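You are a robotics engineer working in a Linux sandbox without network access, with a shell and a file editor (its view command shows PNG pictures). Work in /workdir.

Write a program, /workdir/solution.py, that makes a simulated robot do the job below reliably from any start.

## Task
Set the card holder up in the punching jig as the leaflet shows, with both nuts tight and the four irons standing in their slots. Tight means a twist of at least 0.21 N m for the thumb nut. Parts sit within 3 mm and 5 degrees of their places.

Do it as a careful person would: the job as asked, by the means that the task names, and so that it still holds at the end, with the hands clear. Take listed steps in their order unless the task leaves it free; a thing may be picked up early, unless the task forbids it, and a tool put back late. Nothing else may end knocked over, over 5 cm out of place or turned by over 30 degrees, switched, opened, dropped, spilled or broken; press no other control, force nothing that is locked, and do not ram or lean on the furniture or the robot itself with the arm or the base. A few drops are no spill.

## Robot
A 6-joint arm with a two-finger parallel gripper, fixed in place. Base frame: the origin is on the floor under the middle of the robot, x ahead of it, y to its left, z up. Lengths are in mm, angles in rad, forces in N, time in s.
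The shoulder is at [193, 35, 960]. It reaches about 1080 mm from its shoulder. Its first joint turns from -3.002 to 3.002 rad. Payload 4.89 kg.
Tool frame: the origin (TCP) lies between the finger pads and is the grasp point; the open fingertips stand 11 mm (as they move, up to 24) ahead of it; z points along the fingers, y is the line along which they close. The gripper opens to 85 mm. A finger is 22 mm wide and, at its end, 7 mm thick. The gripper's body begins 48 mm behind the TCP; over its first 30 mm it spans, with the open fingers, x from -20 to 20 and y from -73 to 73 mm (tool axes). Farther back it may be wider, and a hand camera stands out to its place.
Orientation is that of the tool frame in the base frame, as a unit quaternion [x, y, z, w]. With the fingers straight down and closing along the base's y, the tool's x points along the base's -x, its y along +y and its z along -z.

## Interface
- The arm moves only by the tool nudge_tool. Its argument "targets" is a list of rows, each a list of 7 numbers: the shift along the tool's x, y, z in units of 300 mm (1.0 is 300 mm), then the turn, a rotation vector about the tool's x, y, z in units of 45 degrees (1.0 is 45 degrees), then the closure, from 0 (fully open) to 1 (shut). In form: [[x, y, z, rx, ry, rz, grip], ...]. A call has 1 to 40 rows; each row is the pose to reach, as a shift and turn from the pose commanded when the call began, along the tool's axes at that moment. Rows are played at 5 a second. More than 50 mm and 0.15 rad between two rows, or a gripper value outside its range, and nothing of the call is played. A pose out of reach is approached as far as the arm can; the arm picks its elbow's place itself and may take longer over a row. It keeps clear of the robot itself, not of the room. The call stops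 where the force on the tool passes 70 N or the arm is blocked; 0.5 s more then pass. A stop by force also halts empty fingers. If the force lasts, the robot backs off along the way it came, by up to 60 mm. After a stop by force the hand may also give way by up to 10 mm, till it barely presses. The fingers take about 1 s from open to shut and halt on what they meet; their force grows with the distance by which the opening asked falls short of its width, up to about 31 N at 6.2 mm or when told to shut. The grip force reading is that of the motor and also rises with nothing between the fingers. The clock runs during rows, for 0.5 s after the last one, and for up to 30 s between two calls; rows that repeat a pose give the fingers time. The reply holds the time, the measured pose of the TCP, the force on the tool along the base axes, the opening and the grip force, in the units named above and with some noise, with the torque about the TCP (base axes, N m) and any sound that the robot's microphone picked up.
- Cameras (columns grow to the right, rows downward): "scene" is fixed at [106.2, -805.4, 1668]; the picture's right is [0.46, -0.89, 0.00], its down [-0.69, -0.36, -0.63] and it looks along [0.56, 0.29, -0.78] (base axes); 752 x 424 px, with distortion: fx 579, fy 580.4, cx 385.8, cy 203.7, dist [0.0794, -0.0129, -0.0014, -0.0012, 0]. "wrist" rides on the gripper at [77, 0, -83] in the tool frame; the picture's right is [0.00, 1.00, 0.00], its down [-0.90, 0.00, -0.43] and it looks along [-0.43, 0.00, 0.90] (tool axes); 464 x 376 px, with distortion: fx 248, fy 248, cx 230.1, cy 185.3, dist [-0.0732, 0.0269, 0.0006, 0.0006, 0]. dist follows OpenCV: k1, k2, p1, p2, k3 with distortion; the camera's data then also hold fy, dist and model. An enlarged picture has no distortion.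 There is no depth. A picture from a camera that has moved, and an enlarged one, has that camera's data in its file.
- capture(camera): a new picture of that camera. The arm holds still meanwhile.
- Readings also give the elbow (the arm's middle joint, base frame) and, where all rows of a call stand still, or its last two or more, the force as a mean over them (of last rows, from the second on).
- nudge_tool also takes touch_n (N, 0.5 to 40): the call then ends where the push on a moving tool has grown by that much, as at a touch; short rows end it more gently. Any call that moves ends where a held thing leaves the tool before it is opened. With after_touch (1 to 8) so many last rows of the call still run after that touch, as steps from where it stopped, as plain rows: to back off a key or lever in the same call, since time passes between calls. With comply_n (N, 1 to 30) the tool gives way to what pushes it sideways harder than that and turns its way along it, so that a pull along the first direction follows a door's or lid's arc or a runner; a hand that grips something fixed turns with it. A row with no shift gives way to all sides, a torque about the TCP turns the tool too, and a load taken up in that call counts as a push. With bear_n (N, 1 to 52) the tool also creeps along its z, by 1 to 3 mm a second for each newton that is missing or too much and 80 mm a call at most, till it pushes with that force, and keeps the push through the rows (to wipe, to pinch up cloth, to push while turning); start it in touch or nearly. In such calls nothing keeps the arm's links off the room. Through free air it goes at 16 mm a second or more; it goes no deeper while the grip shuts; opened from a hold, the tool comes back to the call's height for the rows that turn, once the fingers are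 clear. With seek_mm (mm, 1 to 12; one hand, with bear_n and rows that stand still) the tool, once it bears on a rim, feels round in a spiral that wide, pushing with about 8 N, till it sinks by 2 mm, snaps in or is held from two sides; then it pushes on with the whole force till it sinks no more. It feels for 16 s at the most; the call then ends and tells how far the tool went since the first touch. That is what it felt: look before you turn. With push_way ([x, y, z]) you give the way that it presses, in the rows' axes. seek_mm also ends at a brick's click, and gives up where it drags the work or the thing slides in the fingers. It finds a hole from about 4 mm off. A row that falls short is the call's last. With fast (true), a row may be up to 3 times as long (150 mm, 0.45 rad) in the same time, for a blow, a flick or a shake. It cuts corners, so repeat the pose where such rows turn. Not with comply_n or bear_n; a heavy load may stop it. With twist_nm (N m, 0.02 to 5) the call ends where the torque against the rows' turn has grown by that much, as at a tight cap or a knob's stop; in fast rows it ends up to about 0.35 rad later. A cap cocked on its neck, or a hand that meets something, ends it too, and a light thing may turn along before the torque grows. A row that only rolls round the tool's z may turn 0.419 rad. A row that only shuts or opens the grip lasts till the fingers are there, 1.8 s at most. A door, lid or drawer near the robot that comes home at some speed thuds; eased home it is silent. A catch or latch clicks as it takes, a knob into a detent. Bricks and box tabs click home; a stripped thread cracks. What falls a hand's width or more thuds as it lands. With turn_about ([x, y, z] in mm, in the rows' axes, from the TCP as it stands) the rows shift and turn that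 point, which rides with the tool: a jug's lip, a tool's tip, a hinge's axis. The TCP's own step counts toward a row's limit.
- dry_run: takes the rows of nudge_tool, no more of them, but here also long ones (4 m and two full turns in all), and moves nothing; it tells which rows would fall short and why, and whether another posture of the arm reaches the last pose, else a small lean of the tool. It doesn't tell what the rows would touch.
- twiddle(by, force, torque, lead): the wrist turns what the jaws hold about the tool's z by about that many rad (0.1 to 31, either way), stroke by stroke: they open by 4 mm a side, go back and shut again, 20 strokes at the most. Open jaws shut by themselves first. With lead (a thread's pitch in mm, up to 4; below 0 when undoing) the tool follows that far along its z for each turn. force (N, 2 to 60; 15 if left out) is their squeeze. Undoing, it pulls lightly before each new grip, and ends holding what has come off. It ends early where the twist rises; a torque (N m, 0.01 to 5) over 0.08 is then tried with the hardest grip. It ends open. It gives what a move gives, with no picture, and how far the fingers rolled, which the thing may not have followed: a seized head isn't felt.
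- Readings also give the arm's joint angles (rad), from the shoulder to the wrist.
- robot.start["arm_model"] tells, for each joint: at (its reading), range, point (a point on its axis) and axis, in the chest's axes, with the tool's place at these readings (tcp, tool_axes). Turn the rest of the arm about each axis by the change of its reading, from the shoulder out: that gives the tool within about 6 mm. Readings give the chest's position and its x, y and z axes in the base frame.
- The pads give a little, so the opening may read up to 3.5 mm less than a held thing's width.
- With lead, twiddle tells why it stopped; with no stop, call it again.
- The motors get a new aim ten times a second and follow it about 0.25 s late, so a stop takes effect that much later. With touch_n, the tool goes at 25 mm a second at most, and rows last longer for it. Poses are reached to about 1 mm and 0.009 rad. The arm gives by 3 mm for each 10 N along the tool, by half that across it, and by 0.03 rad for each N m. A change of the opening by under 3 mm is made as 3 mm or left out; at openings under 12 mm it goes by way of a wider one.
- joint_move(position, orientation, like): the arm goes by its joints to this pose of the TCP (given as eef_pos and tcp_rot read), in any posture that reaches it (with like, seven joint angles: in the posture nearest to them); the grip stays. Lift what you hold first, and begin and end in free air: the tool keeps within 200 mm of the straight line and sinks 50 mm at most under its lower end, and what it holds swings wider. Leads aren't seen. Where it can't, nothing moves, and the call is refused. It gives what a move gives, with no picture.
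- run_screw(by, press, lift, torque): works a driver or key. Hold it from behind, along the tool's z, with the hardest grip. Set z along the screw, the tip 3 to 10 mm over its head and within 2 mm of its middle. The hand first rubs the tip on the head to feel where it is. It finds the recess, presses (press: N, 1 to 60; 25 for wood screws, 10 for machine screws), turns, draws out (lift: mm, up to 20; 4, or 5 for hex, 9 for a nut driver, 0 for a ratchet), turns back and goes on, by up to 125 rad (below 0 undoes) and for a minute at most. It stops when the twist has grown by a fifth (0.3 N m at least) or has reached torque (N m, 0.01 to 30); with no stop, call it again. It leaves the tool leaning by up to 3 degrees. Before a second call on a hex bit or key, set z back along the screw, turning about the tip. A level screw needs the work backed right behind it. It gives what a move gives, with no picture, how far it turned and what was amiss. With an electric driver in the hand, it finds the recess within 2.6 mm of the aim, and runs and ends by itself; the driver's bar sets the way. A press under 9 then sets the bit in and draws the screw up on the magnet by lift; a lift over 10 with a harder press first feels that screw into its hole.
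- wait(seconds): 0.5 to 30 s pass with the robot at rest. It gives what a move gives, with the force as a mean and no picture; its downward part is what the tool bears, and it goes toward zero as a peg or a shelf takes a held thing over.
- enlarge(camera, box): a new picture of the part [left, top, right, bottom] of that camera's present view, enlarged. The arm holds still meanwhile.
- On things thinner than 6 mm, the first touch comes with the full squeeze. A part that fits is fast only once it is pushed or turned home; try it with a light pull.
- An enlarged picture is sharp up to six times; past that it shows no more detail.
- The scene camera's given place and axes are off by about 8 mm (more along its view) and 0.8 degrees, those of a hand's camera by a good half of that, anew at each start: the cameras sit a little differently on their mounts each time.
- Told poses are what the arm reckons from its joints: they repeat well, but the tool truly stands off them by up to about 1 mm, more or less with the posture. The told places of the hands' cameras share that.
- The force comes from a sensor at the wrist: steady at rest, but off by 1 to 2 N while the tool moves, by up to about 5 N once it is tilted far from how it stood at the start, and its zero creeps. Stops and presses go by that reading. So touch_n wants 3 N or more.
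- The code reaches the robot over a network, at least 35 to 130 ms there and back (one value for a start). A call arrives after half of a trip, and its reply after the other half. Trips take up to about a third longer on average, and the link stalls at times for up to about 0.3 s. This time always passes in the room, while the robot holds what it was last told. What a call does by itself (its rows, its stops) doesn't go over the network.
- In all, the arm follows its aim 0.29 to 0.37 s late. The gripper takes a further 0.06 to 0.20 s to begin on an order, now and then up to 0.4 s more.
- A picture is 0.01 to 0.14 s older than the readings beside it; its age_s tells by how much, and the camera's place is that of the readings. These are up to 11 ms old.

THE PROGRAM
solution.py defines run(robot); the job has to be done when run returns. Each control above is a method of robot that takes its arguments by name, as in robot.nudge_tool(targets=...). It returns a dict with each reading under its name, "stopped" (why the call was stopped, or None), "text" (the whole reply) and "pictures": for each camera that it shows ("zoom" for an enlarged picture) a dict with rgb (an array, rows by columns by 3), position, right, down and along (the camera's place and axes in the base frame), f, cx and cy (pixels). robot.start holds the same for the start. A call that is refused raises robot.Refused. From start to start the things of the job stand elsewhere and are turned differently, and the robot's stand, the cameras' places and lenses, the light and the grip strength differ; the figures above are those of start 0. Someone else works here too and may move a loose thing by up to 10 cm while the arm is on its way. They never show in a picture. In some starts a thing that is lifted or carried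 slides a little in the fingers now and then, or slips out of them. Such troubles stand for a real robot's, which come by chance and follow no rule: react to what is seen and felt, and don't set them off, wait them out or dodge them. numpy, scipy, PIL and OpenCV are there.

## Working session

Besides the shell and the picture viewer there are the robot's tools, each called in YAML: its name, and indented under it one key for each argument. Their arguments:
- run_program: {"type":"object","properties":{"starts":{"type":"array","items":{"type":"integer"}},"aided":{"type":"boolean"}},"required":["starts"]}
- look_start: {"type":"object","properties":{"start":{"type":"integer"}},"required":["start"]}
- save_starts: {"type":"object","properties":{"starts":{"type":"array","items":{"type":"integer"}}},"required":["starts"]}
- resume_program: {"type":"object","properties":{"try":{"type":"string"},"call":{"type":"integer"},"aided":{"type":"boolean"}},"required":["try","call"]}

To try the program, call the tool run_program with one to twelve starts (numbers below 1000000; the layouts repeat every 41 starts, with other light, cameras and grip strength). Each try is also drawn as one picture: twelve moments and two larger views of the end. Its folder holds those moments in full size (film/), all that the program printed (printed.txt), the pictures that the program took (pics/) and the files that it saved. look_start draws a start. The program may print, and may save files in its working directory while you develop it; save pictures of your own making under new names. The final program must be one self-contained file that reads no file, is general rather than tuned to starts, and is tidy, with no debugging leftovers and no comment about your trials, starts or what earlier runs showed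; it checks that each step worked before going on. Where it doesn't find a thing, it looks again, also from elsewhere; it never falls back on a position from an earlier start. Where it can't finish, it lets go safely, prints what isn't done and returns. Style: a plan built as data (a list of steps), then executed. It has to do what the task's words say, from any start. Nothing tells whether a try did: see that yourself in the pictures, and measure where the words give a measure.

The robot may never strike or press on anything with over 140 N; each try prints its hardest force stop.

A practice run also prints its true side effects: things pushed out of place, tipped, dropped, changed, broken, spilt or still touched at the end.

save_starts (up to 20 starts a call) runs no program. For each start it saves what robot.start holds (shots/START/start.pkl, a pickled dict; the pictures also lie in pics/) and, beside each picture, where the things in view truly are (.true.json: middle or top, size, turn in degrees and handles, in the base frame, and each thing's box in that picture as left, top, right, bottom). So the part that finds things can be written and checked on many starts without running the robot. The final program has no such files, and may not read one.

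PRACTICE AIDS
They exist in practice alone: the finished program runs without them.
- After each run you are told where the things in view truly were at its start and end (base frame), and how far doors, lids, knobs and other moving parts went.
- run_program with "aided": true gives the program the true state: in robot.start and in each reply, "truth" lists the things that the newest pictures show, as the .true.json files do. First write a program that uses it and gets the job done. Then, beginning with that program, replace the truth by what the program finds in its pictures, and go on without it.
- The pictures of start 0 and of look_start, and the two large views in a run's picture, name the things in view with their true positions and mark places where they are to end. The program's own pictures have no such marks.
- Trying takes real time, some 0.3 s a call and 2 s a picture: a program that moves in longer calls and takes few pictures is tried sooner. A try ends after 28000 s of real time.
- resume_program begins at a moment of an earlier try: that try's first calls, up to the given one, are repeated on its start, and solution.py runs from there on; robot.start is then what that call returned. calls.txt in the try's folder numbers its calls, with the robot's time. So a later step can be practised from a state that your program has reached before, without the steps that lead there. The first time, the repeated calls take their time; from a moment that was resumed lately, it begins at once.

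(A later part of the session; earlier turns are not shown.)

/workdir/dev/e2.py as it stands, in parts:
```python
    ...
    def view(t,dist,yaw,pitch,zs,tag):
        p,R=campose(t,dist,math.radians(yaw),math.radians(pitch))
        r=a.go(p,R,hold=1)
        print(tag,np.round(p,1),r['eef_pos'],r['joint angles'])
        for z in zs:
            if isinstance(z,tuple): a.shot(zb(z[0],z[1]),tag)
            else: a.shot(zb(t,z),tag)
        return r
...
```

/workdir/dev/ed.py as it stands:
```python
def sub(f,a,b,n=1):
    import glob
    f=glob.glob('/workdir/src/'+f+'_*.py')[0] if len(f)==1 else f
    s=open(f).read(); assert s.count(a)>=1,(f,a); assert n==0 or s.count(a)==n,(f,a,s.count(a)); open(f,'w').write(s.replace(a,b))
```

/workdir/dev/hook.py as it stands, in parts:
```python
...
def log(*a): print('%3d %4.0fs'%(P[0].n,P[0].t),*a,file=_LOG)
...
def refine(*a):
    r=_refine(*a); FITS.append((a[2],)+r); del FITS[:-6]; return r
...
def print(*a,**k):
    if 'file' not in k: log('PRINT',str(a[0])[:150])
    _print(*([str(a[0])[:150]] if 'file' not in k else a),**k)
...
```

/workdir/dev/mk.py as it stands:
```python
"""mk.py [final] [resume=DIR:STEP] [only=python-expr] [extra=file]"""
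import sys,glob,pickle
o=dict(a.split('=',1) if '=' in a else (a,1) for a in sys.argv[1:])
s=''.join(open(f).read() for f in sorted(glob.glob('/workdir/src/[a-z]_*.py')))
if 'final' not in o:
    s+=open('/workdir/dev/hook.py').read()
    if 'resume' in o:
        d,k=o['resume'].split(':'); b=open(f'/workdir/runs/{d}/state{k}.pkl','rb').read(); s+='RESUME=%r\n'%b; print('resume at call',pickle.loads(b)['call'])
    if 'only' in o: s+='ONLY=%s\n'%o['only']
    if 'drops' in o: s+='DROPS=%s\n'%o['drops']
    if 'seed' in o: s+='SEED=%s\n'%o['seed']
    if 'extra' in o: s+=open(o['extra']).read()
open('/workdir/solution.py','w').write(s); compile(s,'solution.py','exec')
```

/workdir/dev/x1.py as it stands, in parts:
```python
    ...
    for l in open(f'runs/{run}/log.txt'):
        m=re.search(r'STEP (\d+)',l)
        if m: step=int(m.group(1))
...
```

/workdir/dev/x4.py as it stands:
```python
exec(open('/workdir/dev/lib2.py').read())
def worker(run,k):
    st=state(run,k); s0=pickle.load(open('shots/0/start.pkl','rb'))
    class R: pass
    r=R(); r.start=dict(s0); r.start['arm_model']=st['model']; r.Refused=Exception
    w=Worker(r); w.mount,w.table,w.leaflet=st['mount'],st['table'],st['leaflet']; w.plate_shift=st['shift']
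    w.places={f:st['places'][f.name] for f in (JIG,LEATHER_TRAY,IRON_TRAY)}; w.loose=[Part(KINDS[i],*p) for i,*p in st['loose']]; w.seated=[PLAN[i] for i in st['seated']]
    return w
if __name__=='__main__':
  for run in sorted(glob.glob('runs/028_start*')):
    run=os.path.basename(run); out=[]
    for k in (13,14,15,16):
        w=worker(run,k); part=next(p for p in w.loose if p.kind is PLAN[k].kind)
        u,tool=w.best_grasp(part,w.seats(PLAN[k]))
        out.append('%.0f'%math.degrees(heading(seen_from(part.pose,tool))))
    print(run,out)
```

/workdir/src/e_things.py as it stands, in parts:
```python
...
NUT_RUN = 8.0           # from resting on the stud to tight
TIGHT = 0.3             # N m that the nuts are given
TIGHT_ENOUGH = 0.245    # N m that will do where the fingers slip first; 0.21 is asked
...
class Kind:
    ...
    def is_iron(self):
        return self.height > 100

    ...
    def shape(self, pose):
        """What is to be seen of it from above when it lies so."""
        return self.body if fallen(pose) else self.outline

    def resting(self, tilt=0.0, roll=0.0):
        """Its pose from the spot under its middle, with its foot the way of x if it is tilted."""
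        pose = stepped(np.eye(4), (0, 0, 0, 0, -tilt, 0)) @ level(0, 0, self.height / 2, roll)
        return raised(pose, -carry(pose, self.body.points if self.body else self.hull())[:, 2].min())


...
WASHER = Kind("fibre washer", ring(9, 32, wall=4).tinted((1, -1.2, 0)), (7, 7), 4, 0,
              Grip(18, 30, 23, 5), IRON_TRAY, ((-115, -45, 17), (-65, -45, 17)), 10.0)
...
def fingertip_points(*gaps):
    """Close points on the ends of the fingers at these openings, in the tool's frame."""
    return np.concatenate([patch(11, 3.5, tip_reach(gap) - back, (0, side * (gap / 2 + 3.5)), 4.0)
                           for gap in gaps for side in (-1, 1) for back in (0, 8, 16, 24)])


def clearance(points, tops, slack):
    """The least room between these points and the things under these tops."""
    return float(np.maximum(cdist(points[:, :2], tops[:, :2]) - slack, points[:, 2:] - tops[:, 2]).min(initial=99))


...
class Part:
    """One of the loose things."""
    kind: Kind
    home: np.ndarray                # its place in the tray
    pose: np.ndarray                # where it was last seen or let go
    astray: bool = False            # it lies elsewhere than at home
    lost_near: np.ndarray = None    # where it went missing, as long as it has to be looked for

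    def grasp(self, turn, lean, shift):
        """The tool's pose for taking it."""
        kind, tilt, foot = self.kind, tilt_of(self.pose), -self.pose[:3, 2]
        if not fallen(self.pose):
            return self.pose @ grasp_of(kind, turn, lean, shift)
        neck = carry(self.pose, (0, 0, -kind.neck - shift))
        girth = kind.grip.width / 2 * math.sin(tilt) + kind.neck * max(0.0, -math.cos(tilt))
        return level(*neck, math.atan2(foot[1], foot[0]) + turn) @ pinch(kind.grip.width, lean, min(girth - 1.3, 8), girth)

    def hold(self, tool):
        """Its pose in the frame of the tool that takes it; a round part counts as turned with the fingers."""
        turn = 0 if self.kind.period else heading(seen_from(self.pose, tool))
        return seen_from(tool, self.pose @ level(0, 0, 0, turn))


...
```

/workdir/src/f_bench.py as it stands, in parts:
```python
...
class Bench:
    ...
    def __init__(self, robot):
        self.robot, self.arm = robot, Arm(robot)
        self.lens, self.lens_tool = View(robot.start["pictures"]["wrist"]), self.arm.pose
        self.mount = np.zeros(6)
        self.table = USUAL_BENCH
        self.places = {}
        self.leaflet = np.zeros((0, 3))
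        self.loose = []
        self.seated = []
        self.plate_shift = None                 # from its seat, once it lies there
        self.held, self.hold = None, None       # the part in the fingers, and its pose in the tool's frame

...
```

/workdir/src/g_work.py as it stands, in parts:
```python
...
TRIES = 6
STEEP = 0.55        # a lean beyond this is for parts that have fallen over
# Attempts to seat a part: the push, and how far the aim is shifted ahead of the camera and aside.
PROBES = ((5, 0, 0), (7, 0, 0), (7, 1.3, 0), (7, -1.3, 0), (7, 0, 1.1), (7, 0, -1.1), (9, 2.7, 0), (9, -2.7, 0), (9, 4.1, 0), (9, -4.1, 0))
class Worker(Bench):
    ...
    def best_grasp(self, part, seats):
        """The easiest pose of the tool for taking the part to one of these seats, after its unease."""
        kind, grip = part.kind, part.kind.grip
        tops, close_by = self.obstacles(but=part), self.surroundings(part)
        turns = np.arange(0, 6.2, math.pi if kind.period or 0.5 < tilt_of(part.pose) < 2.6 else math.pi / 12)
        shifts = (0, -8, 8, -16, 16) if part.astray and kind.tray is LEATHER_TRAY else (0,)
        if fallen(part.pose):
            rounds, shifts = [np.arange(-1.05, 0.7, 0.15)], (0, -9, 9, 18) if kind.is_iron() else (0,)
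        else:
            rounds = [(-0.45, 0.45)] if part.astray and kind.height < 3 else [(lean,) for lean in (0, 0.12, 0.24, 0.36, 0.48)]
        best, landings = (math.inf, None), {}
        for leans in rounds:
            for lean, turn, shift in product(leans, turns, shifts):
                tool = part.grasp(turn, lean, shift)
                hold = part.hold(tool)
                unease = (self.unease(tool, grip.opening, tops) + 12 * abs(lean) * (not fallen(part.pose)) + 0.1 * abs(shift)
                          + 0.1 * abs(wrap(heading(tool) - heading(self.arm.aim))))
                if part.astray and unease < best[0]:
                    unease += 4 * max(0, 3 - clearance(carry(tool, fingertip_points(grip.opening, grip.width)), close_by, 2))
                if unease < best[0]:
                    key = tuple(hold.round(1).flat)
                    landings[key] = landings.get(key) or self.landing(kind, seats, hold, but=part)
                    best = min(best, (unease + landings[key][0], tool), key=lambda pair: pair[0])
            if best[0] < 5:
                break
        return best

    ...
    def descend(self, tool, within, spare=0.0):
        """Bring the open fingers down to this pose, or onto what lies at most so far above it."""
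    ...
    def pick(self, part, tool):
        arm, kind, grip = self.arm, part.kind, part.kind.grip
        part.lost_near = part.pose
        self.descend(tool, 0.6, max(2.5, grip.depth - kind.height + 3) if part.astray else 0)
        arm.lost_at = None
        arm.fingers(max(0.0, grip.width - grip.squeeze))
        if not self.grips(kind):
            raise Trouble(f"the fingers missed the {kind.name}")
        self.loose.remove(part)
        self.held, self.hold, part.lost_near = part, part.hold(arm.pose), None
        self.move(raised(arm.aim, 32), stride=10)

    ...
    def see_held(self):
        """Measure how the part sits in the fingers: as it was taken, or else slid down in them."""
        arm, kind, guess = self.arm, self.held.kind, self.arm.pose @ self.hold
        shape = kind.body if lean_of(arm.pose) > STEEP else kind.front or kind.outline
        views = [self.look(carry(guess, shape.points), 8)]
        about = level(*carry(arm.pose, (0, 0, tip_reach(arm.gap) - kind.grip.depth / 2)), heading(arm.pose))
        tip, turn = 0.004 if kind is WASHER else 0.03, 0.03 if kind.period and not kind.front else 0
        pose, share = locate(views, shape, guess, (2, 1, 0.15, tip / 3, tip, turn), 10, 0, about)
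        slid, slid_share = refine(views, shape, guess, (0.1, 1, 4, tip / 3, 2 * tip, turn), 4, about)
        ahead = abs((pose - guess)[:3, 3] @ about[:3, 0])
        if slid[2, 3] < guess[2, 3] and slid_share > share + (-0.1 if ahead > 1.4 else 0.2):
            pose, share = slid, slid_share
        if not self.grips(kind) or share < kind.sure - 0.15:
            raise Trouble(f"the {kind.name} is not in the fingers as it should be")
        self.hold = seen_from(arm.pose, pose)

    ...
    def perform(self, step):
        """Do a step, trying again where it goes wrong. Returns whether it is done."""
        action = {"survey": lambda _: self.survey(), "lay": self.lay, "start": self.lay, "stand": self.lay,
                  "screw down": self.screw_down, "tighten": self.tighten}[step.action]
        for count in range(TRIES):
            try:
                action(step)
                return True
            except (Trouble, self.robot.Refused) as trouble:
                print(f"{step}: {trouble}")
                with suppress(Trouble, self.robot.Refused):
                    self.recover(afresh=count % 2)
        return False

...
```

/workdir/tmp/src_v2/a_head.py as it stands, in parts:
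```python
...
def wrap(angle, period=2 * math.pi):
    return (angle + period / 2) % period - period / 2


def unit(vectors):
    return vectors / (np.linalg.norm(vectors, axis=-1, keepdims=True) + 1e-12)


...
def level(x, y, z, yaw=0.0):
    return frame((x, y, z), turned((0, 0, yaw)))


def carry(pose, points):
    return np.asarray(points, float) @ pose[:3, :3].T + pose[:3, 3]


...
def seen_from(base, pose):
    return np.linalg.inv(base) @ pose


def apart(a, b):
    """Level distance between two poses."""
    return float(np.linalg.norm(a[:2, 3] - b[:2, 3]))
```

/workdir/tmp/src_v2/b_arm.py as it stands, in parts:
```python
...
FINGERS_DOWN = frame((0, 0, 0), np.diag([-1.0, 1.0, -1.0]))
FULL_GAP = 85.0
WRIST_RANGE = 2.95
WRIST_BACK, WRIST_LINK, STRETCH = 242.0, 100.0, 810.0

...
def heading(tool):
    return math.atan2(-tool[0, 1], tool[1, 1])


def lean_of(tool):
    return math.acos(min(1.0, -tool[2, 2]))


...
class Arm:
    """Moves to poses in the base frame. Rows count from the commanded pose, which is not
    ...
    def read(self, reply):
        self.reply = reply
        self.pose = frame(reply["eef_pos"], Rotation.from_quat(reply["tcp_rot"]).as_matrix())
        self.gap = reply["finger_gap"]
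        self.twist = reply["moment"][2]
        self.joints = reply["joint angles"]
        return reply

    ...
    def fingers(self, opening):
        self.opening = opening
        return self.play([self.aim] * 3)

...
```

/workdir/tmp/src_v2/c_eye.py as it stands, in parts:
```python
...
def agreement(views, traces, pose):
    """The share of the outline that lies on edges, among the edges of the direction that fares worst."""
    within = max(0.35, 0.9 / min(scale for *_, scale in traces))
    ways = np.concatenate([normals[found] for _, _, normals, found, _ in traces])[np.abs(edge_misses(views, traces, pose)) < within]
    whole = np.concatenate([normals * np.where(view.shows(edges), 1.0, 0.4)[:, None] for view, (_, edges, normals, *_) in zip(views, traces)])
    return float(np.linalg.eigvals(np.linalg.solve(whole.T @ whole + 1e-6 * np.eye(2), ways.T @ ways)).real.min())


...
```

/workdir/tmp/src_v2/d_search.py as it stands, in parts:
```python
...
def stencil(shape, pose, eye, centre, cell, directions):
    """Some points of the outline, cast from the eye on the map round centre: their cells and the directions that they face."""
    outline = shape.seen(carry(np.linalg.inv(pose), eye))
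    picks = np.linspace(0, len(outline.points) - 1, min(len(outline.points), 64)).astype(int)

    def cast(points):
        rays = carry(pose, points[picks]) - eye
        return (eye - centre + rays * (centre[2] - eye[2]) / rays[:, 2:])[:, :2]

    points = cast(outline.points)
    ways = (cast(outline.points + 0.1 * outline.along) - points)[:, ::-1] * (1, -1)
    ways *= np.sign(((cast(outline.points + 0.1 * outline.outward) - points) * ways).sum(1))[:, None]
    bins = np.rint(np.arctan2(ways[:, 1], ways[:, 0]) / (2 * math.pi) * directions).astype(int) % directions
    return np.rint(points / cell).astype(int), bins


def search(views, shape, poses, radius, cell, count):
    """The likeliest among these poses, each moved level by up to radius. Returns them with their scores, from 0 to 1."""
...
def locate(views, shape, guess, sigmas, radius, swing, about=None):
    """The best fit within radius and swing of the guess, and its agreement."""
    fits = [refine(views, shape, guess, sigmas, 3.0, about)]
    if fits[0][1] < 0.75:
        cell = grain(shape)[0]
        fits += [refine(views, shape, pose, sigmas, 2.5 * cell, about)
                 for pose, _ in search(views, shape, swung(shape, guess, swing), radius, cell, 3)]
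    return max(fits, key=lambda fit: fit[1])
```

```bash
cd /workdir && python3 - <<'EOF'
exec(open('dev/ed.py').read())
sub('d','''    """The best fit within radius and swing of the guess, and its agreement."""
    fits = [refine(views, shape, guess, sigmas, 3.0, about)]
    if fits[0][1] < 0.75:
''','''    """The best fit within radius and swing of the guess, and its agreement. The search needs a view from above."""
    fits = [refine(views, shape, guess, sigmas, 3.0, about)]
    if fits[0][1] < 0.75 and all(unit(view.eye - carry(guess, shape.points))[:, 2].min() > 0.3 for view in views):
''')
sub('d','''    return np.rint(points / cell).astype(int), bins''','''    return np.rint(np.clip(points / cell, -150, 150)).astype(int), bins''')
sub('e','''        """Its pose in the frame of the tool that takes it; a round part counts as turned with the fingers."""
        turn = 0 if self.kind.period else heading(seen_from(self.pose, tool))
        return seen_from(tool, self.pose @ level(0, 0, 0, turn))
''','''        """Its pose in the frame of the tool that takes it, turned so that its -x side faces the hand camera if that makes no odds."""
        x, y, _ = -carry(seen_from(self.pose, tool), CAMERA_PLACE)
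        turn, period = math.atan2(y, x), self.kind.period
        return seen_from(tool, self.pose @ level(0, 0, 0, turn - wrap(turn, period) if period else turn))
''')
sub('b','''FULL_GAP = 85.0
''','''FULL_GAP = 85.0
CAMERA_PLACE = (77, 0, -83)     # in the tool's frame
''') if 'FULL_GAP = 85.0' in open('src/b_arm.py').read() else None
sub('e','''    def resting(self''','''    def shape_in_hand(self, hold):
        """What is to be seen of it when it is held so."""
        askew = abs(hold[1, 1]) < 0.7 if self.is_iron() else -hold[2, 2] < math.cos(STEEP)
        return self.body if askew and self.body else self.front or self.outline

    def resting(self''')
sub('g','''STEEP = 0.55        # a lean beyond this is for parts that have fallen over
''','')
sub('e','''TIGHT = 0.3 ''','''STEEP = 0.55            # a lean of the hand beyond this is for parts that have fallen over
TIGHT = 0.3 ''')
sub('g','''        shape = kind.body if lean_of(arm.pose) > STEEP else kind.front or kind.outline
''','''        shape = kind.shape_in_hand(self.hold)
''')
sub('g','''        tip, turn = 0.004 if kind is WASHER else 0.03, 0.03 if kind.period and not kind.front else 0
''','''        tip = 0.004 if kind is WASHER else 0.008 if kind.is_iron() and lean_of(arm.pose) > STEEP else 0.03
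        turn = 0.03 if kind.period and not kind.front else 0
''')
# failed grasps are not repeated
sub('e','''    lost_near: np.ndarray = None    # where it went missing, as long as it has to be looked for
''','''    lost_near: np.ndarray = None    # where it went missing, as long as it has to be looked for
    blocked: tuple = ()             # poses of the tool that the fingers could not get down to
''')
sub('g','''                    unease += 4 * max(0, 3 - clearance(carry(tool, fingertip_points(grip.opening, grip.width)), close_by, 2))
''','''                    unease += 4 * max(0, 3 - clearance(carry(tool, fingertip_points(grip.opening, grip.width)), close_by, 2))
                    unease += 8 * sum(apart(tool, each) < 6 and abs(tool[:3, 1] @ each[:3, 1]) > 0.9 for each in part.blocked)
''')
sub('g','''        part.lost_near = part.pose
        self.descend(tool, 0.6, max(2.5, grip.depth - kind.height + 3) if part.astray else 0)
        arm.lost_at = None
''','''        part.lost_near, part.blocked = part.pose, (*part.blocked, tool)
        self.descend(tool, 0.6, max(2.5, grip.depth - kind.height + 3) if part.astray else 0)
        arm.lost_at, part.blocked = None, ()
''')
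# setbacks
sub('f','''        self.robot, self.arm = robot, Arm(robot)
''','''        self.robot, self.arm = robot, Arm(robot)
        self.setbacks = Trouble, robot.Refused, ValueError, cv2.error
''')
sub('g','''            except (Trouble, self.robot.Refused) as trouble:''','''            except self.setbacks as trouble:''')
sub('g','''suppress(Trouble, self.robot.Refused)''','''suppress(*self.setbacks)''',2)
EOF
grep -n "CAMERA_PLACE" src/*.py; python3 dev/x4.py | head -3
```

```text
src/b_arm.py:6:CAMERA_PLACE = (77, 0, -83)     # in the tool's frame
src/e_things.py:233:        x, y, _ = -carry(seen_from(self.pose, tool), CAMERA_PLACE)
028_start1 ['0', '0', '0', '0']
028_start11 ['0', '0', '0', '0']
028_start12 ['0', '0', '0', '0']
```

```bash
cd /workdir && python3 dev/mk.py only='[1,2,3,4,13,14,15,16]' drops='{13:(9,24),14:(9,24),15:(9,24),16:(9,24)}' seed=2
```

```text
(no output)
```

run_program:
  starts: [15,17,43,44,47,48]
  aided: true

```text
start 15: the program ran to its end; ended at 644 s after 377 calls; force stops 0; side effects: none; picture: runs/031_start15/film.png
truly, at the start (base frame, mm): punching jig middle [670.0, -260.0, 775.0], turned -90.0 degrees; punching pad middle [596.0, 164.0, 760.0], turned -92.0 degrees; tan back panel middle [588.0, 39.0, 764.0], turned -96.0 degrees; brown pocket panel middle [580.0, -85.0, 764.0], turned -91.0 degrees; clear guide plate middle [605.0, -453.0, 779.0], turned -88.0 degrees; fibre washer middle [528.0, -411.0, 765.0], turned -88.0 degrees; fibre washer middle [530.0, -461.0, 765.0], turned -88.0 degrees; narrow stitching iron middle [532.0, -601.0, 807.0], turned -88.0 degrees; narrow stitching iron middle [528.0, -511.0, 807.0], turned -88.0 degrees; wide stitching iron middle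 [534.0, -646.0, 807.0], turned -88.0 degrees; wide stitching iron middle [530.0, -556.0, 807.0], turned -88.0 degrees; thumb nut middle [615.0, -573.0, 770.0], turned -88.0 degrees; thumb nut middle [618.0, -633.0, 770.0], turned -88.0 degrees
truly, at the end (base frame, mm): punching jig middle [670.0, -260.0, 775.0], turned -90.0 degrees; punching pad middle [670.0, -260.0, 769.0], turned 90.0 degrees; tan back panel middle [671.0, -260.0, 775.0], turned -90.0 degrees; brown pocket panel middle [656.0, -260.0, 777.0], turned -89.0 degrees; clear guide plate middle [670.0, -260.0, 798.0], turned -90.0 degrees; fibre washer middle [525.0, -411.0, 765.0], turned -88.0 degrees; fibre washer middle [526.0, -461.0, 765.0], turned -88.0 degrees; narrow stitching iron middle [690.0, -307.0, 828.0], turned 0.0 degrees; narrow stitching iron middle [689.0, -216.0, 828.0], turned 2.0 degrees; wide stitching iron middle [644.0, -275.0, 830.0], turned -90.0 degrees; wide stitching iron middle [641.0, -243.0, 830.0], turned -90.0 degrees; iron tray middle [573.0, -524.0, 765.0], turned -88.0 degrees; leather tray middle [588.0, 39.0, 756.0], turned -94.0 degrees; tape backing scrap middle [938.0, -351.0, 750.0], its own corners [[922.0, -349.0, 750.0], [923.0, -358.0, 750.0], [952.0, -353.0, 750.0], [950.0, -346.0, 750.0]], 100% lying open; pencil middle [974.0, -338.0, 754.0], turned -176.0 degrees; punching leaflet middle [775.0, -657.0, 883.0], turned -102.0 degrees
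stand the left narrow stitching iron: the arm stopped: INJECTED: the held thing left the tool
stand the right narrow stitching iron: the arm stopped: INJECTED: the held thing left the tool
stand the left wide stitching iron: the arm stopped: INJECTED: the held thing left the tool
stand the right wide stitching iron: the arm stopped: INJECTED: the held thing left the tool

start 17: the program ran to its end; ended at 543 s after 335 calls; force stops 0; side effects: none; picture: runs/031_start17/film.png
truly, at the start (base frame, mm): punching jig middle [665.0, -220.0, 775.0], turned -34.0 degrees; punching pad middle [591.0, 250.0, 760.0], turned -92.0 degrees; tan back panel middle [582.0, 125.0, 764.0], turned -96.0 degrees; brown pocket panel middle [573.0, 1.0, 764.0], turned -91.0 degrees; clear guide plate middle [566.0, -433.0, 779.0], turned -92.0 degrees; fibre washer middle [492.0, -386.0, 765.0], turned -92.0 degrees; fibre washer middle [490.0, -435.0, 765.0], turned -92.0 degrees; narrow stitching iron middle [481.0, -575.0, 807.0], turned -92.0 degrees; narrow stitching iron middle [485.0, -485.0, 807.0], turned -92.0 degrees; wide stitching iron middle [480.0, -620.0, 807.0], turned -92.0 degrees; wide stitching iron middle [483.0, -530.0, 807.0], turned -92.0 degrees; thumb nut middle [566.0, -553.0, 770.0], turned -92.0 degrees; thumb nut middle [564.0, -613.0, 770.0], turned -92.0 degrees; leather tray middle [582.0, 125.0, 756.0], turned -94.0 degrees; clear ruler middle [900.0, 12.0, 752.0], turned 151.0 degrees; lining cloth middle [902.0, 144.0, 756.0], its own corners [[740.0, 326.0, 750.0], [711.0, 170.0, 750.0], [972.0, -38.0, 751.0], [1067.0, 165.0, 756.0]], 100% lying open
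truly, at the end (base frame, mm): punching jig middle [665.0, -220.0, 775.0], turned -34.0 degrees; punching pad middle [665.0, -220.0, 769.0], turned 146.0 degrees; tan back panel middle [665.0, -220.0, 775.0], turned -34.0 degrees; brown pocket panel middle [657.0, -232.0, 777.0], turned -34.0 degrees; clear guide plate middle [665.0, -220.0, 798.0], turned -34.0 degrees; fibre washer middle [489.0, -385.0, 765.0], turned -93.0 degrees; fibre washer middle [486.0, -435.0, 765.0], turned -93.0 degrees; narrow stitching iron middle [712.0, -229.0, 828.0], turned 56.0 degrees; narrow stitching iron middle [636.0, -178.0, 828.0], turned 56.0 degrees; wide stitching iron middle [662.0, -253.0, 830.0], turned -34.0 degrees; wide stitching iron middle [635.0, -235.0, 830.0], turned -35.0 degrees; thumb nut middle [561.0, -553.0, 770.0], turned -93.0 degrees; thumb nut middle [558.0, -613.0, 770.0], turned -93.0 degrees; tape backing scrap middle [888.0, -301.0, 750.0], its own corners [[872.0, -299.0, 750.0], [873.0, -308.0, 750.0], [902.0, -303.0, 750.0], [900.0, -296.0, 750.0]], 100% lying open; pencil middle [924.0, -288.0, 754.0], turned -176.0 degrees; mallet middle [881.0, -396.0, 757.0], turned -177.0 degrees
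stand the left narrow stitching iron: the arm stopped: INJECTED: the held thing left the tool
stand the right narrow stitching iron: the arm stopped: INJECTED: the held thing left the tool
stand the left wide stitching iron: the arm stopped: INJECTED: the held thing left the tool
stand the left wide stitching iron: the fingers met something on their way down
stand the right wide stitching iron: the arm stopped: INJECTED: the held thing left the tool

start 43: the program ran to its end; ended at 846 s after 540 calls; force stops 0; side effects: none; picture: runs/031_start43/film.png
truly, at the start (base frame, mm): punching jig middle [630.0, -244.0, 775.0], turned -172.0 degrees; punching pad middle [606.0, 163.0, 760.0], turned -96.0 degrees; tan back panel middle [589.0, 39.0, 764.0], turned -100.0 degrees; brown pocket panel middle [572.0, -85.0, 764.0], turned -95.0 degrees; clear guide plate middle [610.0, -473.0, 779.0], turned -91.0 degrees; fibre washer middle [536.0, -426.0, 765.0], turned -91.0 degrees; fibre washer middle [535.0, -476.0, 765.0], turned -91.0 degrees; narrow stitching iron middle [529.0, -616.0, 807.0], turned -91.0 degrees; narrow stitching iron middle [530.0, -526.0, 807.0], turned -91.0 degrees; wide stitching iron middle [528.0, -661.0, 807.0], turned -91.0 degrees; wide stitching iron middle [529.0, -571.0, 807.0], turned -91.0 degrees; thumb nut middle [613.0, -593.0, 770.0], turned -91.0 degrees; thumb nut middle [612.0, -653.0, 770.0], turned -91.0 degrees; leather tray middle [589.0, 39.0, 756.0], turned -98.0 degrees
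truly, at the end (base frame, mm): punching jig middle [630.0, -244.0, 775.0], turned -172.0 degrees; punching pad middle [630.0, -244.0, 769.0], turned -172.0 degrees; tan back panel middle [631.0, -244.0, 775.0], turned 8.0 degrees; brown pocket panel middle [628.0, -230.0, 777.0], turned -172.0 degrees; clear guide plate middle [630.0, -244.0, 798.0], turned -172.0 degrees; fibre washer middle [537.0, -427.0, 765.0], turned -91.0 degrees; fibre washer middle [536.0, -477.0, 765.0], turned -91.0 degrees; narrow stitching iron middle [590.0, -269.0, 828.0], turned -82.0 degrees; narrow stitching iron middle [605.0, 163.0, 761.0], turned -98.0 degrees; wide stitching iron middle [610.0, -216.0, 830.0], turned 8.0 degrees; wide stitching iron middle [643.0, -215.0, 830.0], turned -171.0 degrees; thumb nut middle [614.0, -593.0, 770.0], turned -91.0 degrees; thumb nut middle [614.0, -653.0, 770.0], turned -91.0 degrees; leather tray middle [589.0, 39.0, 756.0], turned -98.0 degrees; iron tray middle [580.0, -542.0, 765.0], turned -91.0 degrees; leather card holder middle [956.0, -132.0, 751.0], turned -69.0 degrees
lay the brown pocket panel: the arm stopped: stopped in row 13: the held thing left the tool; the commanded pose is now the measured one
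stand the left narrow stitching iron: the arm stopped: INJECTED: the held thing left the tool
stand the left narrow stitching iron: the fingers met something on their way down
stand the left narrow stitching iron: the fingers met something on their way down
stand the left narrow stitching iron: the fingers met something on their way down
stand the left narrow stitching iron: the narrow stitching iron is not to be found
stand the left narrow stitching iron: the narrow stitching iron is not to be found
stand the right narrow stitching iron: the arm stopped: INJECTED: the held thing left the tool
stand the left wide stitching iron: the arm stopped: INJECTED: the held thing left the tool
stand the right wide stitching iron: the arm stopped: INJECTED: the held thing left the tool

start 44: the program ran to its end; ended at 841 s after 530 calls; force stops 0; side effects: none; picture: runs/031_start44/film.png
truly, at the start (base frame, mm): punching jig middle [681.0, -378.0, 775.0], turned 28.0 degrees; punching pad middle [641.0, 63.0, 760.0], turned -79.0 degrees; tan back panel middle [660.0, -61.0, 764.0], turned -83.0 degrees; brown pocket panel middle [680.0, -184.0, 764.0], turned -78.0 degrees; clear guide plate middle [664.0, -574.0, 779.0], turned -95.0 degrees; fibre washer middle [593.0, -523.0, 765.0], turned -95.0 degrees; fibre washer middle [589.0, -573.0, 765.0], turned -95.0 degrees; narrow stitching iron middle [574.0, -712.0, 807.0], turned -95.0 degrees; narrow stitching iron middle [581.0, -623.0, 807.0], turned -95.0 degrees; wide stitching iron middle [570.0, -757.0, 807.0], turned -95.0 degrees; wide stitching iron middle [577.0, -668.0, 807.0], turned -95.0 degrees; thumb nut middle [659.0, -694.0, 770.0], turned -95.0 degrees; thumb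 nut middle [655.0, -754.0, 770.0], turned -95.0 degrees
truly, at the end (base frame, mm): punching jig middle [681.0, -378.0, 775.0], turned 28.0 degrees; punching pad middle [681.0, -379.0, 769.0], turned 28.0 degrees; tan back panel middle [681.0, -378.0, 775.0], turned 28.0 degrees; brown pocket panel middle [687.0, -389.0, 777.0], turned 28.0 degrees; clear guide plate middle [681.0, -378.0, 798.0], turned 28.0 degrees; fibre washer middle [589.0, -523.0, 765.0], turned -94.0 degrees; fibre washer middle [585.0, -573.0, 765.0], turned -94.0 degrees; narrow stitching iron middle [715.0, -339.0, 828.0], turned -62.0 degrees; narrow stitching iron middle [634.0, -381.0, 828.0], turned -62.0 degrees; wide stitching iron middle [709.0, -396.0, 830.0], turned -152.0 degrees; wide stitching iron middle [575.0, -667.0, 807.0], turned -94.0 degrees; thumb nut middle [657.0, -693.0, 770.0], turned -94.0 degrees; thumb nut middle [653.0, -753.0, 770.0], turned -94.0 degrees; iron tray middle [625.0, -641.0, 765.0], turned -94.0 degrees; tape backing scrap middle [988.0, -451.0, 750.0], its own corners [[972.0, -449.0, 750.0], [973.0, -458.0, 750.0], [1002.0, -453.0, 750.0], [1000.0, -446.0, 750.0]], 100% lying open; pencil middle [1024.0, -438.0, 754.0], turned -176.0 degrees
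stand the left narrow stitching iron: the arm stopped: INJECTED: the held thing left the tool
stand the right narrow stitching iron: the arm stopped: INJECTED: the held thing left the tool
stand the left wide stitching iron: the arm stopped: INJECTED: the held thing left the tool
stand the left wide stitching iron: the fingers missed the wide stitching iron
stand the left wide stitching iron: the fingers met something on their way down
stand the left wide stitching iron: the fingers met something on their way down
stand the left wide stitching iron: the fingers met something on their way down
stand the left wide stitching iron: the fingers met something on their way down
stand the right wide stitching iron: the arm stopped: INJECTED: the held thing left the tool

start 47: the program ran to its end; ended at 1334 s after 776 calls; force stops 0; side effects: none; picture: runs/031_start47/film.png
truly, at the start (base frame, mm): punching jig middle [676.0, -224.0, 775.0], turned -99.0 degrees; punching pad middle [518.0, 205.0, 760.0], turned -87.0 degrees; tan back panel middle [520.0, 80.0, 764.0], turned -91.0 degrees; brown pocket panel middle [523.0, -45.0, 764.0], turned -86.0 degrees; clear guide plate middle [552.0, -411.0, 779.0], turned -89.0 degrees; fibre washer middle [476.0, -368.0, 765.0], turned -89.0 degrees; fibre washer middle [477.0, -418.0, 765.0], turned -89.0 degrees; narrow stitching iron middle [477.0, -558.0, 807.0], turned -89.0 degrees; narrow stitching iron middle [474.0, -468.0, 807.0], turned -89.0 degrees; wide stitching iron middle [478.0, -603.0, 807.0], turned -89.0 degrees; wide stitching iron middle [475.0, -513.0, 807.0], turned -89.0 degrees; thumb nut middle [560.0, -531.0, 770.0], turned -89.0 degrees; thumb nut middle [562.0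, -591.0, 770.0], turned -89.0 degrees
truly, at the end (base frame, mm): punching jig middle [676.0, -224.0, 775.0], turned -99.0 degrees; punching pad middle [677.0, -224.0, 769.0], turned 81.0 degrees; tan back panel middle [676.0, -224.0, 775.0], turned -99.0 degrees; brown pocket panel middle [662.0, -221.0, 777.0], turned -99.0 degrees; clear guide plate middle [676.0, -225.0, 798.0], turned -100.0 degrees; fibre washer middle [474.0, -369.0, 765.0], turned -89.0 degrees; fibre washer middle [475.0, -419.0, 765.0], turned -89.0 degrees; narrow stitching iron middle [534.0, -557.0, 770.0], turned -89.0 degrees; narrow stitching iron middle [709.0, -137.0, 780.0], turned -8.0 degrees; wide stitching iron middle [614.0, -468.0, 761.0], turned -63.0 degrees; wide stitching iron middle [647.0, -236.0, 830.0], turned -100.0 degrees; thumb nut middle [558.0, -530.0, 770.0], turned -88.0 degrees; thumb nut middle [526.0, -584.0, 767.0], turned 84.0 degrees; tape backing scrap middle [888.0, -301.0, 750.0], its own corners [[872.0, -299.0, 750.0], [873.0, -308.0, 750.0], [902.0, -303.0, 750.0], [900.0, -296.0, 750.0]], 100% lying open; pencil middle [924.0, -288.0, 754.0], turned -176.0 degrees; iron tray middle [522.0, -482.0, 765.0], turned -89.0 degrees
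stand the left narrow stitching iron: the arm stopped: INJECTED: the held thing left the tool
stand the left narrow stitching iron: the narrow stitching iron does not sit in its place
stand the left narrow stitching iron: the arm stopped: it fell short
stand the left narrow stitching iron: the narrow stitching iron does not sit in its place
stand the left narrow stitching iron: the fingers missed the narrow stitching iron
stand the left narrow stitching iron: the fingers met something on their way down
stand the right narrow stitching iron: the arm stopped: INJECTED: the held thing left the tool
stand the right narrow stitching iron: the narrow stitching iron is not in the fingers as it should be
stand the right narrow stitching iron: the fingers met something on their way down
stand the right narrow stitching iron: the fingers met something on their way down
stand the right narrow stitching iron: the fingers met something on their way down
stand the right narrow stitching iron: the fingers met something on their way down
stand the left wide stitching iron: the arm stopped: INJECTED: the held thing left the tool
stand the left wide stitching iron: the fingers missed the wide stitching iron
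stand the left wide stitching iron: the fingers missed the wide stitching iron
stand the left wide stitching iron: the fingers missed the wide stitching iron
stand the left wide stitching iron: the fingers missed the wide stitching iron
stand the left wide stitching iron: the fingers missed the wide stitching iron
stand the right wide stitching iron: the arm stopped: INJECTED: the held thing left the tool
stand the right wide stitching iron: the fingers met something on their way down
stand the right wide stitching iron: the fingers met something on their way down

start 48: the program ran to its end; ended at 722 s after 420 calls; force stops 0; side effects: none; picture: runs/031_start48/film.png
truly, at the start (base frame, mm): punching jig middle [670.0, -310.0, 775.0], turned -90.0 degrees; punching pad middle [571.0, 126.0, 760.0], turned -82.0 degrees; tan back panel middle [584.0, 2.0, 764.0], turned -86.0 degrees; brown pocket panel middle [597.0, -123.0, 764.0], turned -81.0 degrees; clear guide plate middle [611.0, -537.0, 779.0], turned -93.0 degrees; fibre washer middle [538.0, -488.0, 765.0], turned -93.0 degrees; fibre washer middle [536.0, -538.0, 765.0], turned -93.0 degrees; narrow stitching iron middle [523.0, -677.0, 807.0], turned -93.0 degrees; narrow stitching iron middle [529.0, -588.0, 807.0], turned -93.0 degrees; wide stitching iron middle [521.0, -722.0, 807.0], turned -93.0 degrees; wide stitching iron middle [526.0, -632.0, 807.0], turned -93.0 degrees; thumb nut middle [609.0, -657.0, 770.0], turned -93.0 degrees; thumb nut middle [605.0, -717.0, 770.0], turned -93.0 degrees; leather tray middle [584.0, 2.0, 756.0], turned -84.0 degrees
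truly, at the end (base frame, mm): punching jig middle [670.0, -310.0, 775.0], turned -90.0 degrees; punching pad middle [670.0, -310.0, 769.0], turned -90.0 degrees; tan back panel middle [670.0, -310.0, 775.0], turned -90.0 degrees; brown pocket panel middle [655.0, -310.0, 777.0], turned -90.0 degrees; clear guide plate middle [670.0, -309.0, 798.0], turned -90.0 degrees; fibre washer middle [538.0, -488.0, 765.0], turned -94.0 degrees; fibre washer middle [534.0, -537.0, 765.0], turned -94.0 degrees; narrow stitching iron middle [690.0, -352.0, 828.0], turned 0.0 degrees; narrow stitching iron middle [689.0, -262.0, 828.0], turned -180.0 degrees; wide stitching iron middle [631.0, -503.0, 762.0], turned 13.0 degrees; wide stitching iron middle [691.0, -412.0, 754.0], turned 102.0 degrees; thumb nut middle [607.0, -657.0, 770.0], turned -94.0 degrees; thumb nut middle [603.0, -717.0, 770.0], turned -94.0 degrees; iron tray middle [575.0, -605.0, 765.0], turned -94.0 degrees; tape backing scrap middle [938.0, -401.0, 750.0], its own corners [[922.0, -399.0, 750.0], [923.0, -408.0, 750.0], [952.0, -403.0, 750.0], [950.0, -396.0, 750.0]], 100% lying open; pencil middle [974.0, -388.0, 754.0], turned -176.0 degrees
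stand the left narrow stitching iron: the arm stopped: INJECTED: the held thing left the tool
stand the left narrow stitching iron: the arm stopped: stopped in row 7: the held thing left the tool; the commanded pose is now the measured one
stand the left narrow stitching iron: the arm stopped: stopped in row 7: the held thing left the tool; the commanded pose is now the measured one
stand the right narrow stitching iron: the arm stopped: INJECTED: the held thing left the tool
stand the left wide stitching iron: the arm stopped: INJECTED: the held thing left the tool
stand the left wide stitching iron: the fingers met something on their way down
stand the left wide stitching iron: the fingers met something on their way down
stand the left wide stitching iron: the fingers met something on their way down
stand the left wide stitching iron: the fingers met something on their way down
stand the left wide stitching iron: the fingers met something on their way down
stand the right wide stitching iron: the arm stopped: it fell short
stand the right wide stitching iron: the arm stopped: it fell short
stand the right wide stitching iron: the arm stopped: it fell short
stand the right wide stitching iron: the arm stopped: it fell short
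stand the right wide stitching iron: the arm stopped: it fell short
stand the right wide stitching iron: the arm stopped: INJECTED: the held thing left the tool
```

```bash
cd /workdir && cat > dev/sum2.py <<'EOF'
"""sum2.py RUN STARTS.. : compact story of the drop steps"""
import sys,glob,re
for s in sys.argv[2:]:
    f=f'/workdir/runs/{sys.argv[1]}_start{s}/log.txt'; print('==',s); step=0
    for l in open(f):
        l=l.rstrip(); m=re.search(r'STEP (\d+)',l)
        if m: step=int(m.group(1)); continue
        if step<5 or any(w in l for w in('DROP','leads','SOUND','glance','STOP','END','settle','TRUTH','found [','-> no')): continue
        l=re.sub(r'study \[.*?\] -> OK','study',l); l=re.sub(r'PRINT .*?iron: ','! ',l); l=re.sub(r'steady\[.*?\](\S+) slid\[.*?\](\S+) gap \S+',r'\1 \2',l); l=re.sub(r' +\d+s ',' ',l); l=re.sub(r'insert short (\S+).*',r'short \1',l)
        print(step,re.sub(' +',' ',l)[:110])
EOF
python3 dev/sum2.py 031 15 17 43 44
```

```text
== 15
13 161 ! the arm stopped: INJECTED: the held thing left the tool
13 174 study [676.2 -358.5 768.5 y-47.9 t82.3] 0.57 T[0.2 0.6 0.5] y-1 t83
13 174 grasp unease 6.3 lean 0.30 wrist -1.4
13 189 held 0.75 0.84 T[ 1. -0.1 0.4] y1 t2
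13 197 short -1.0
13 202 placed [-0.2 -4.0 0.0 y0.5 t3.3] 1.00 T[ 0.2 -1.4 -0.2] y2 t2
14 210 ! the arm stopped: INJECTED: the held thing left the tool
14 218 study [528.1 -601.0 860.5 y-89.0 t3.0] 0.81 T[ 0.3 0.9 -0.6] y-0 t3
14 218 grasp unease 1.0 lean 0.05 wrist 0.5
14 232 held 0.90 0.90 T[ 0.6 0.5 -0.3] y1 t0
14 240 short -0.1
14 243 placed [0.9 -3.0 -0.1 y-1.5 t2.4] 1.00 T[ 1.3 -0.8 -0.2] y-0 t2
15 253 ! the arm stopped: INJECTED: the held thing left the tool
15 273 study [692.6 -460.2 769.5 y-95.3 t81.7] 0.42 T[1.1 1.4 1.1] y0 t82
15 273 grasp unease 5.9 lean 0.30 wrist -0.6
15 286 held 0.46 0.51 T[1.6 0.2 1.6] y-0 t1
15 293 short -2.3
15 298 placed [-0.3 -3.1 0.2 y-0.3 t2.3] 1.00 T[-0.3 1. -1.2] y-0 t2
16 309 ! the arm stopped: INJECTED: the held thing left the tool
16 329 study [716.5 -450.3 755.3 y-84.7 t96.8] 0.62 T[ 0.4 0.3 -1.5] y-0 t97
16 329 grasp unease 23.3 lean 0.60 wrist -0.7
16 329 grasp unease 9.1 lean 0.15 wrist -0.9
16 346 put down [598.4 216.6 761.8 y-3.7 t89.9]
16 352 study [597.7 216.6 762.0 y-3.3 t88.0] 0.49 T[ 0.3 0.8 -1.2] y-1 t90
16 352 grasp unease 4.4 lean 1.05 wrist -0.7
16 365 held 0.62 0.59 T[1. 0.6 1.3] y1 t2
16 369 held SLID 0.75 0.71 T[2.6 0.4 1.1] y-0 t3
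16 373 short -2.4
16 376 placed [-0.1 -1.6 -0.9 y0.5 t2.9] 0.58 T[ 2.2 0.7 -1.2] y0 t2
== 17
13 142 ! the arm stopped: INJECTED: the held thing left the tool
13 150 study [480.8 -484.0 861.4 y-91.9 t3.3] 0.77 T[ 0.6 0.4 -1.5] y-0 t3
13 150 grasp unease 0.6 lean 0.06 wrist 0.5
13 163 held 0.98 0.98 T[ 0.8 0.3 -1.2] y0 t0
13 172 short 1.1
13 175 placed [-0.3 -0.5 0.4 y-0.5 t0.9] 1.00 T[ 0.5 -0.7 0. ] y0 t0
14 184 ! the arm stopped: INJECTED: the held thing left the tool
14 192 study [477.5 -574.4 860.3 y-92.2 t2.7] 0.85 T[ 0.4 0.6 -0.4] y0 t2
14 206 held 0.96 0.94 T[ 0.5 0.8 -0.9] y0 t0
14 220 short 0.6
14 223 placed [-1.1 2.7 0.0 y0.5 t2.2] 1.00 T[-2. 0.1 0. ] y0 t2
15 233 ! the arm stopped: INJECTED: the held thing left the tool
15 254 study [718.1 -360.4 753.4 y-103.0 t90.5] 0.62 T[ 1.1 -0.4 0.1] y0 t90
15 254 grasp unease 14.9 lean 0.60 wrist -0.3
15 258 ! the fingers met something on their way down
15 267 study [717.6 -359.9 755.4 y-102.9 t90.1] 0.43 T[ 1.6 -0.8 -1.4] y-0 t90
15 267 grasp unease 15.6 lean 0.45 wrist -0.4
15 281 held 0.76 0.43 T[-0.6 0.2 0.4] y-2 t0
15 284 short -1.5
15 291 placed [-0.3 -1.0 0.1 y-1.5 t0.4] 1.00 T[-0.8 -0.6 -1. ] y-1 t0
16 300 ! the arm stopped: INJECTED: the held thing left the tool
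16 308 study [471.1 -619.0 860.9 y-92.0 t4.6] 0.95 T[-0.2 -0.1 -1. ] y0 t4
16 308 grasp unease 0.1 lean 0.08 wrist 0.4
16 321 held 0.94 0.94 T[ 0.7 -0.6 -1.2] y-0 t0
16 325 held 0.92 0.92 T[ 0.2 -0.5 -1.2] y0 t0
16 331 short 0.3
16 334 placed [0.1 -1.9 0.1 y-0.4 t0.8] 1.00 T[-0.9 -1.4 -1. ] y-0 t0
== 43
13 161 ! the arm stopped: INJECTED: the held thing left the tool
13 181 study [752.5 -394.2 753.5 y-67.8 t92.7] 0.67 T[-0.3 -1.8 0. ] y4 t92
13 181 grasp unease 14.7 lean 0.45 wrist 0.3
13 185 ! the fingers met something on their way down
13 195 study [752.5 -394.2 753.4 y-66.9 t92.6] 0.72 T[-0.3 -1.8 0.1] y3 t92
13 195 grasp unease 15.2 lean 0.45 wrist 0.3
13 200 ! the fingers met something on their way down
13 210 study [752.3 -394.2 753.8 y-62.4 t92.6] 0.74 T[-0.1 -1.9 -0.2] y-2 t92
13 210 grasp unease 15.3 lean 0.60 wrist 0.3
13 216 ! the fingers met something on their way down
13 226 study [752.2 -394.3 753.8 y-61.2 t92.6] 0.73 T[ 0. -1.7 -0.2] y-3 t92
13 226 grasp unease 16.5 lean 0.45 wrist 0.4
13 242 put down [611.8 214.4 764.4 y100.9 t89.9]
13 315 ! the narrow stitching iron is not to be found
13 395 ! the narrow stitching iron is not to be found
13 397 PRINT FAILED STEP
14 406 ! the arm stopped: INJECTED: the held thing left the tool
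14 414 study [533.4 -615.0 859.7 y-90.5 t2.0] 0.92 T[-0.8 -0.2 0.2] y0 t2
14 429 held SLID 1.00 1.00 T[-0.1 -0.9 1. ] y-0 t0
14 435 short -0.7
14 438 placed [-0.5 4.8 0.2 y-0.4 t2.6] 1.00 T[ 1.2 -0.6 0.5] y1 t2
15 447 ! the arm stopped: INJECTED: the held thing left the tool
15 461 study [716.8 -371.2 751.2 y-82.8 t93.4] 0.49 T[ 0.2 -0.3 1.7] y1 t91
15 461 grasp unease 11.3 lean 0.30 wrist -0.8
15 475 held 0.60 0.28 T[-0.7 1. 0. ] y3 t2
15 490 short -0.6
15 496 placed [-0.3 0.7 -0.0 y1.1 t1.5] 0.96 T[-0.2 0.2 -0.5] y1 t2
16 505 ! the arm stopped: INJECTED: the held thing left the tool
16 513 study [531.6 -660.7 859.7 y-91.0 t0.3] 0.94 T[-0.6 -0. 0.3] y-0 t0
16 526 held 0.82 0.84 T[ 0.7 -1.2 -0. ] y0 t0
16 530 held 0.82 0.82 T[ 0.4 -0.5 -0.5] y0 t0
16 536 short -0.1
16 539 placed [0.1 -6.7 0.1 y-0.2 t3.7] 0.83 T[-0.8 2. -0.5] y0 t4
== 44
13 144 ! the arm stopped: INJECTED: the held thing left the tool
13 152 study [575.3 -622.5 858.9 y-95.2 t4.3] 0.84 T[-0.2 0.1 0.9] y0 t4
13 152 grasp unease 0.2 lean 0.08 wrist 0.6
13 164 held 0.87 0.87 T[-0.8 0. 1.5] y-0 t0
13 171 short -0.9
13 174 placed [-1.8 2.8 0.1 y0.6 t1.5] 0.69 T[-0.9 -1. 0.1] y0 t2
14 182 ! the arm stopped: INJECTED: the held thing left the tool
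14 190 study [572.2 -712.5 860.6 y-97.2 t0.2] 0.94 T[-0.1 0.5 -0.6] y0 t0
14 203 held 0.92 0.89 T[ 0.1 -0.1 -0.7] y1 t0
14 208 short 0.7
14 211 placed [-0.5 0.8 0.3 y0.5 t1.2] 1.00 T[-0.4 -0.1 0.1] y0 t1
15 220 ! the arm stopped: INJECTED: the held thing left the tool
15 286 study [754.2 -378.8 801.1 y-155.7 t77.7] 0.36 T[-132.9 -261.8 17.1] y62 t4
15 286 grasp unease 19.0 lean 0.90 wrist -0.8
15 286 grasp unease 18.7 lean 0.75 wrist 1.7
15 293 ! the fingers missed the wide stitching iron
15 326 study [680.7 -311.0 752.4 y-160.0 t85.0] 0.39 T[ -57.1 -331.4 59.2] y66 t4
15 326 grasp unease 33.3 lean 1.05 wrist -0.6
15 326 grasp unease 28.2 lean 0.00 wrist -1.2
15 331 ! the fingers met something on their way down
15 366 study [635.4 -340.6 750.6 y165.0 t92.0] 0.38 T[-103.3 -352.7 54.6] y-79 t4
15 366 grasp unease 36.6 lean 1.05 wrist 1.6
15 366 grasp unease 27.5 lean 0.00 wrist -1.2
15 371 ! the fingers met something on their way down
15 417 study [779.3 -384.0 760.2 y176.7 t90.8] 0.40 T[-154.7 -259.9 46.1] y89 t4
15 417 grasp unease 36.7 lean 0.60 wrist -0.9
15 417 grasp unease 26.7 lean 0.30 wrist -1.0
15 422 ! the fingers met something on their way down
15 444 study [562.5 -481.0 753.4 y6.4 t85.0] 0.35 T[ -36.6 -181.8 58.1] y80 t4
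15 444 grasp unease 26.7 lean 1.05 wrist 2.3
15 444 grasp unease 22.6 lean 0.00 wrist -0.8
15 451 ! the fingers met something on their way down
15 453 PRINT FAILED STEP
16 454 grasp unease 2.0 lean 0.12 wrist 0.5
16 463 ! the arm stopped: INJECTED: the held thing left the tool
16 477 study [749.0 -591.9 761.3 y3.0 t94.6] 0.79 T[ 0.1 0.6 -0.6] y-7 t95
16 477 grasp unease 29.0 lean 0.00 wrist -1.0
16 477 grasp unease 8.9 lean 0.15 wrist -1.0
16 494 put down [648.5 9.0 766.8 y-59.8 t89.8]
16 500 study [648.9 8.1 759.3 y94.6 t96.8] 0.71 T[ 0.5 0.5 -1.5] y4 t96
16 500 grasp unease 6.5 lean 1.05 wrist 0.6
16 518 held 0.52 0.84 T[ 0.7 -0.3 0.1] y-1 t3
16 524 short -0.5
16 529 placed [2.1 -2.7 0.1 y-0.8 t0.7] 0.65 T[ 2.3 -0.5 -0.9] y0 t1
```

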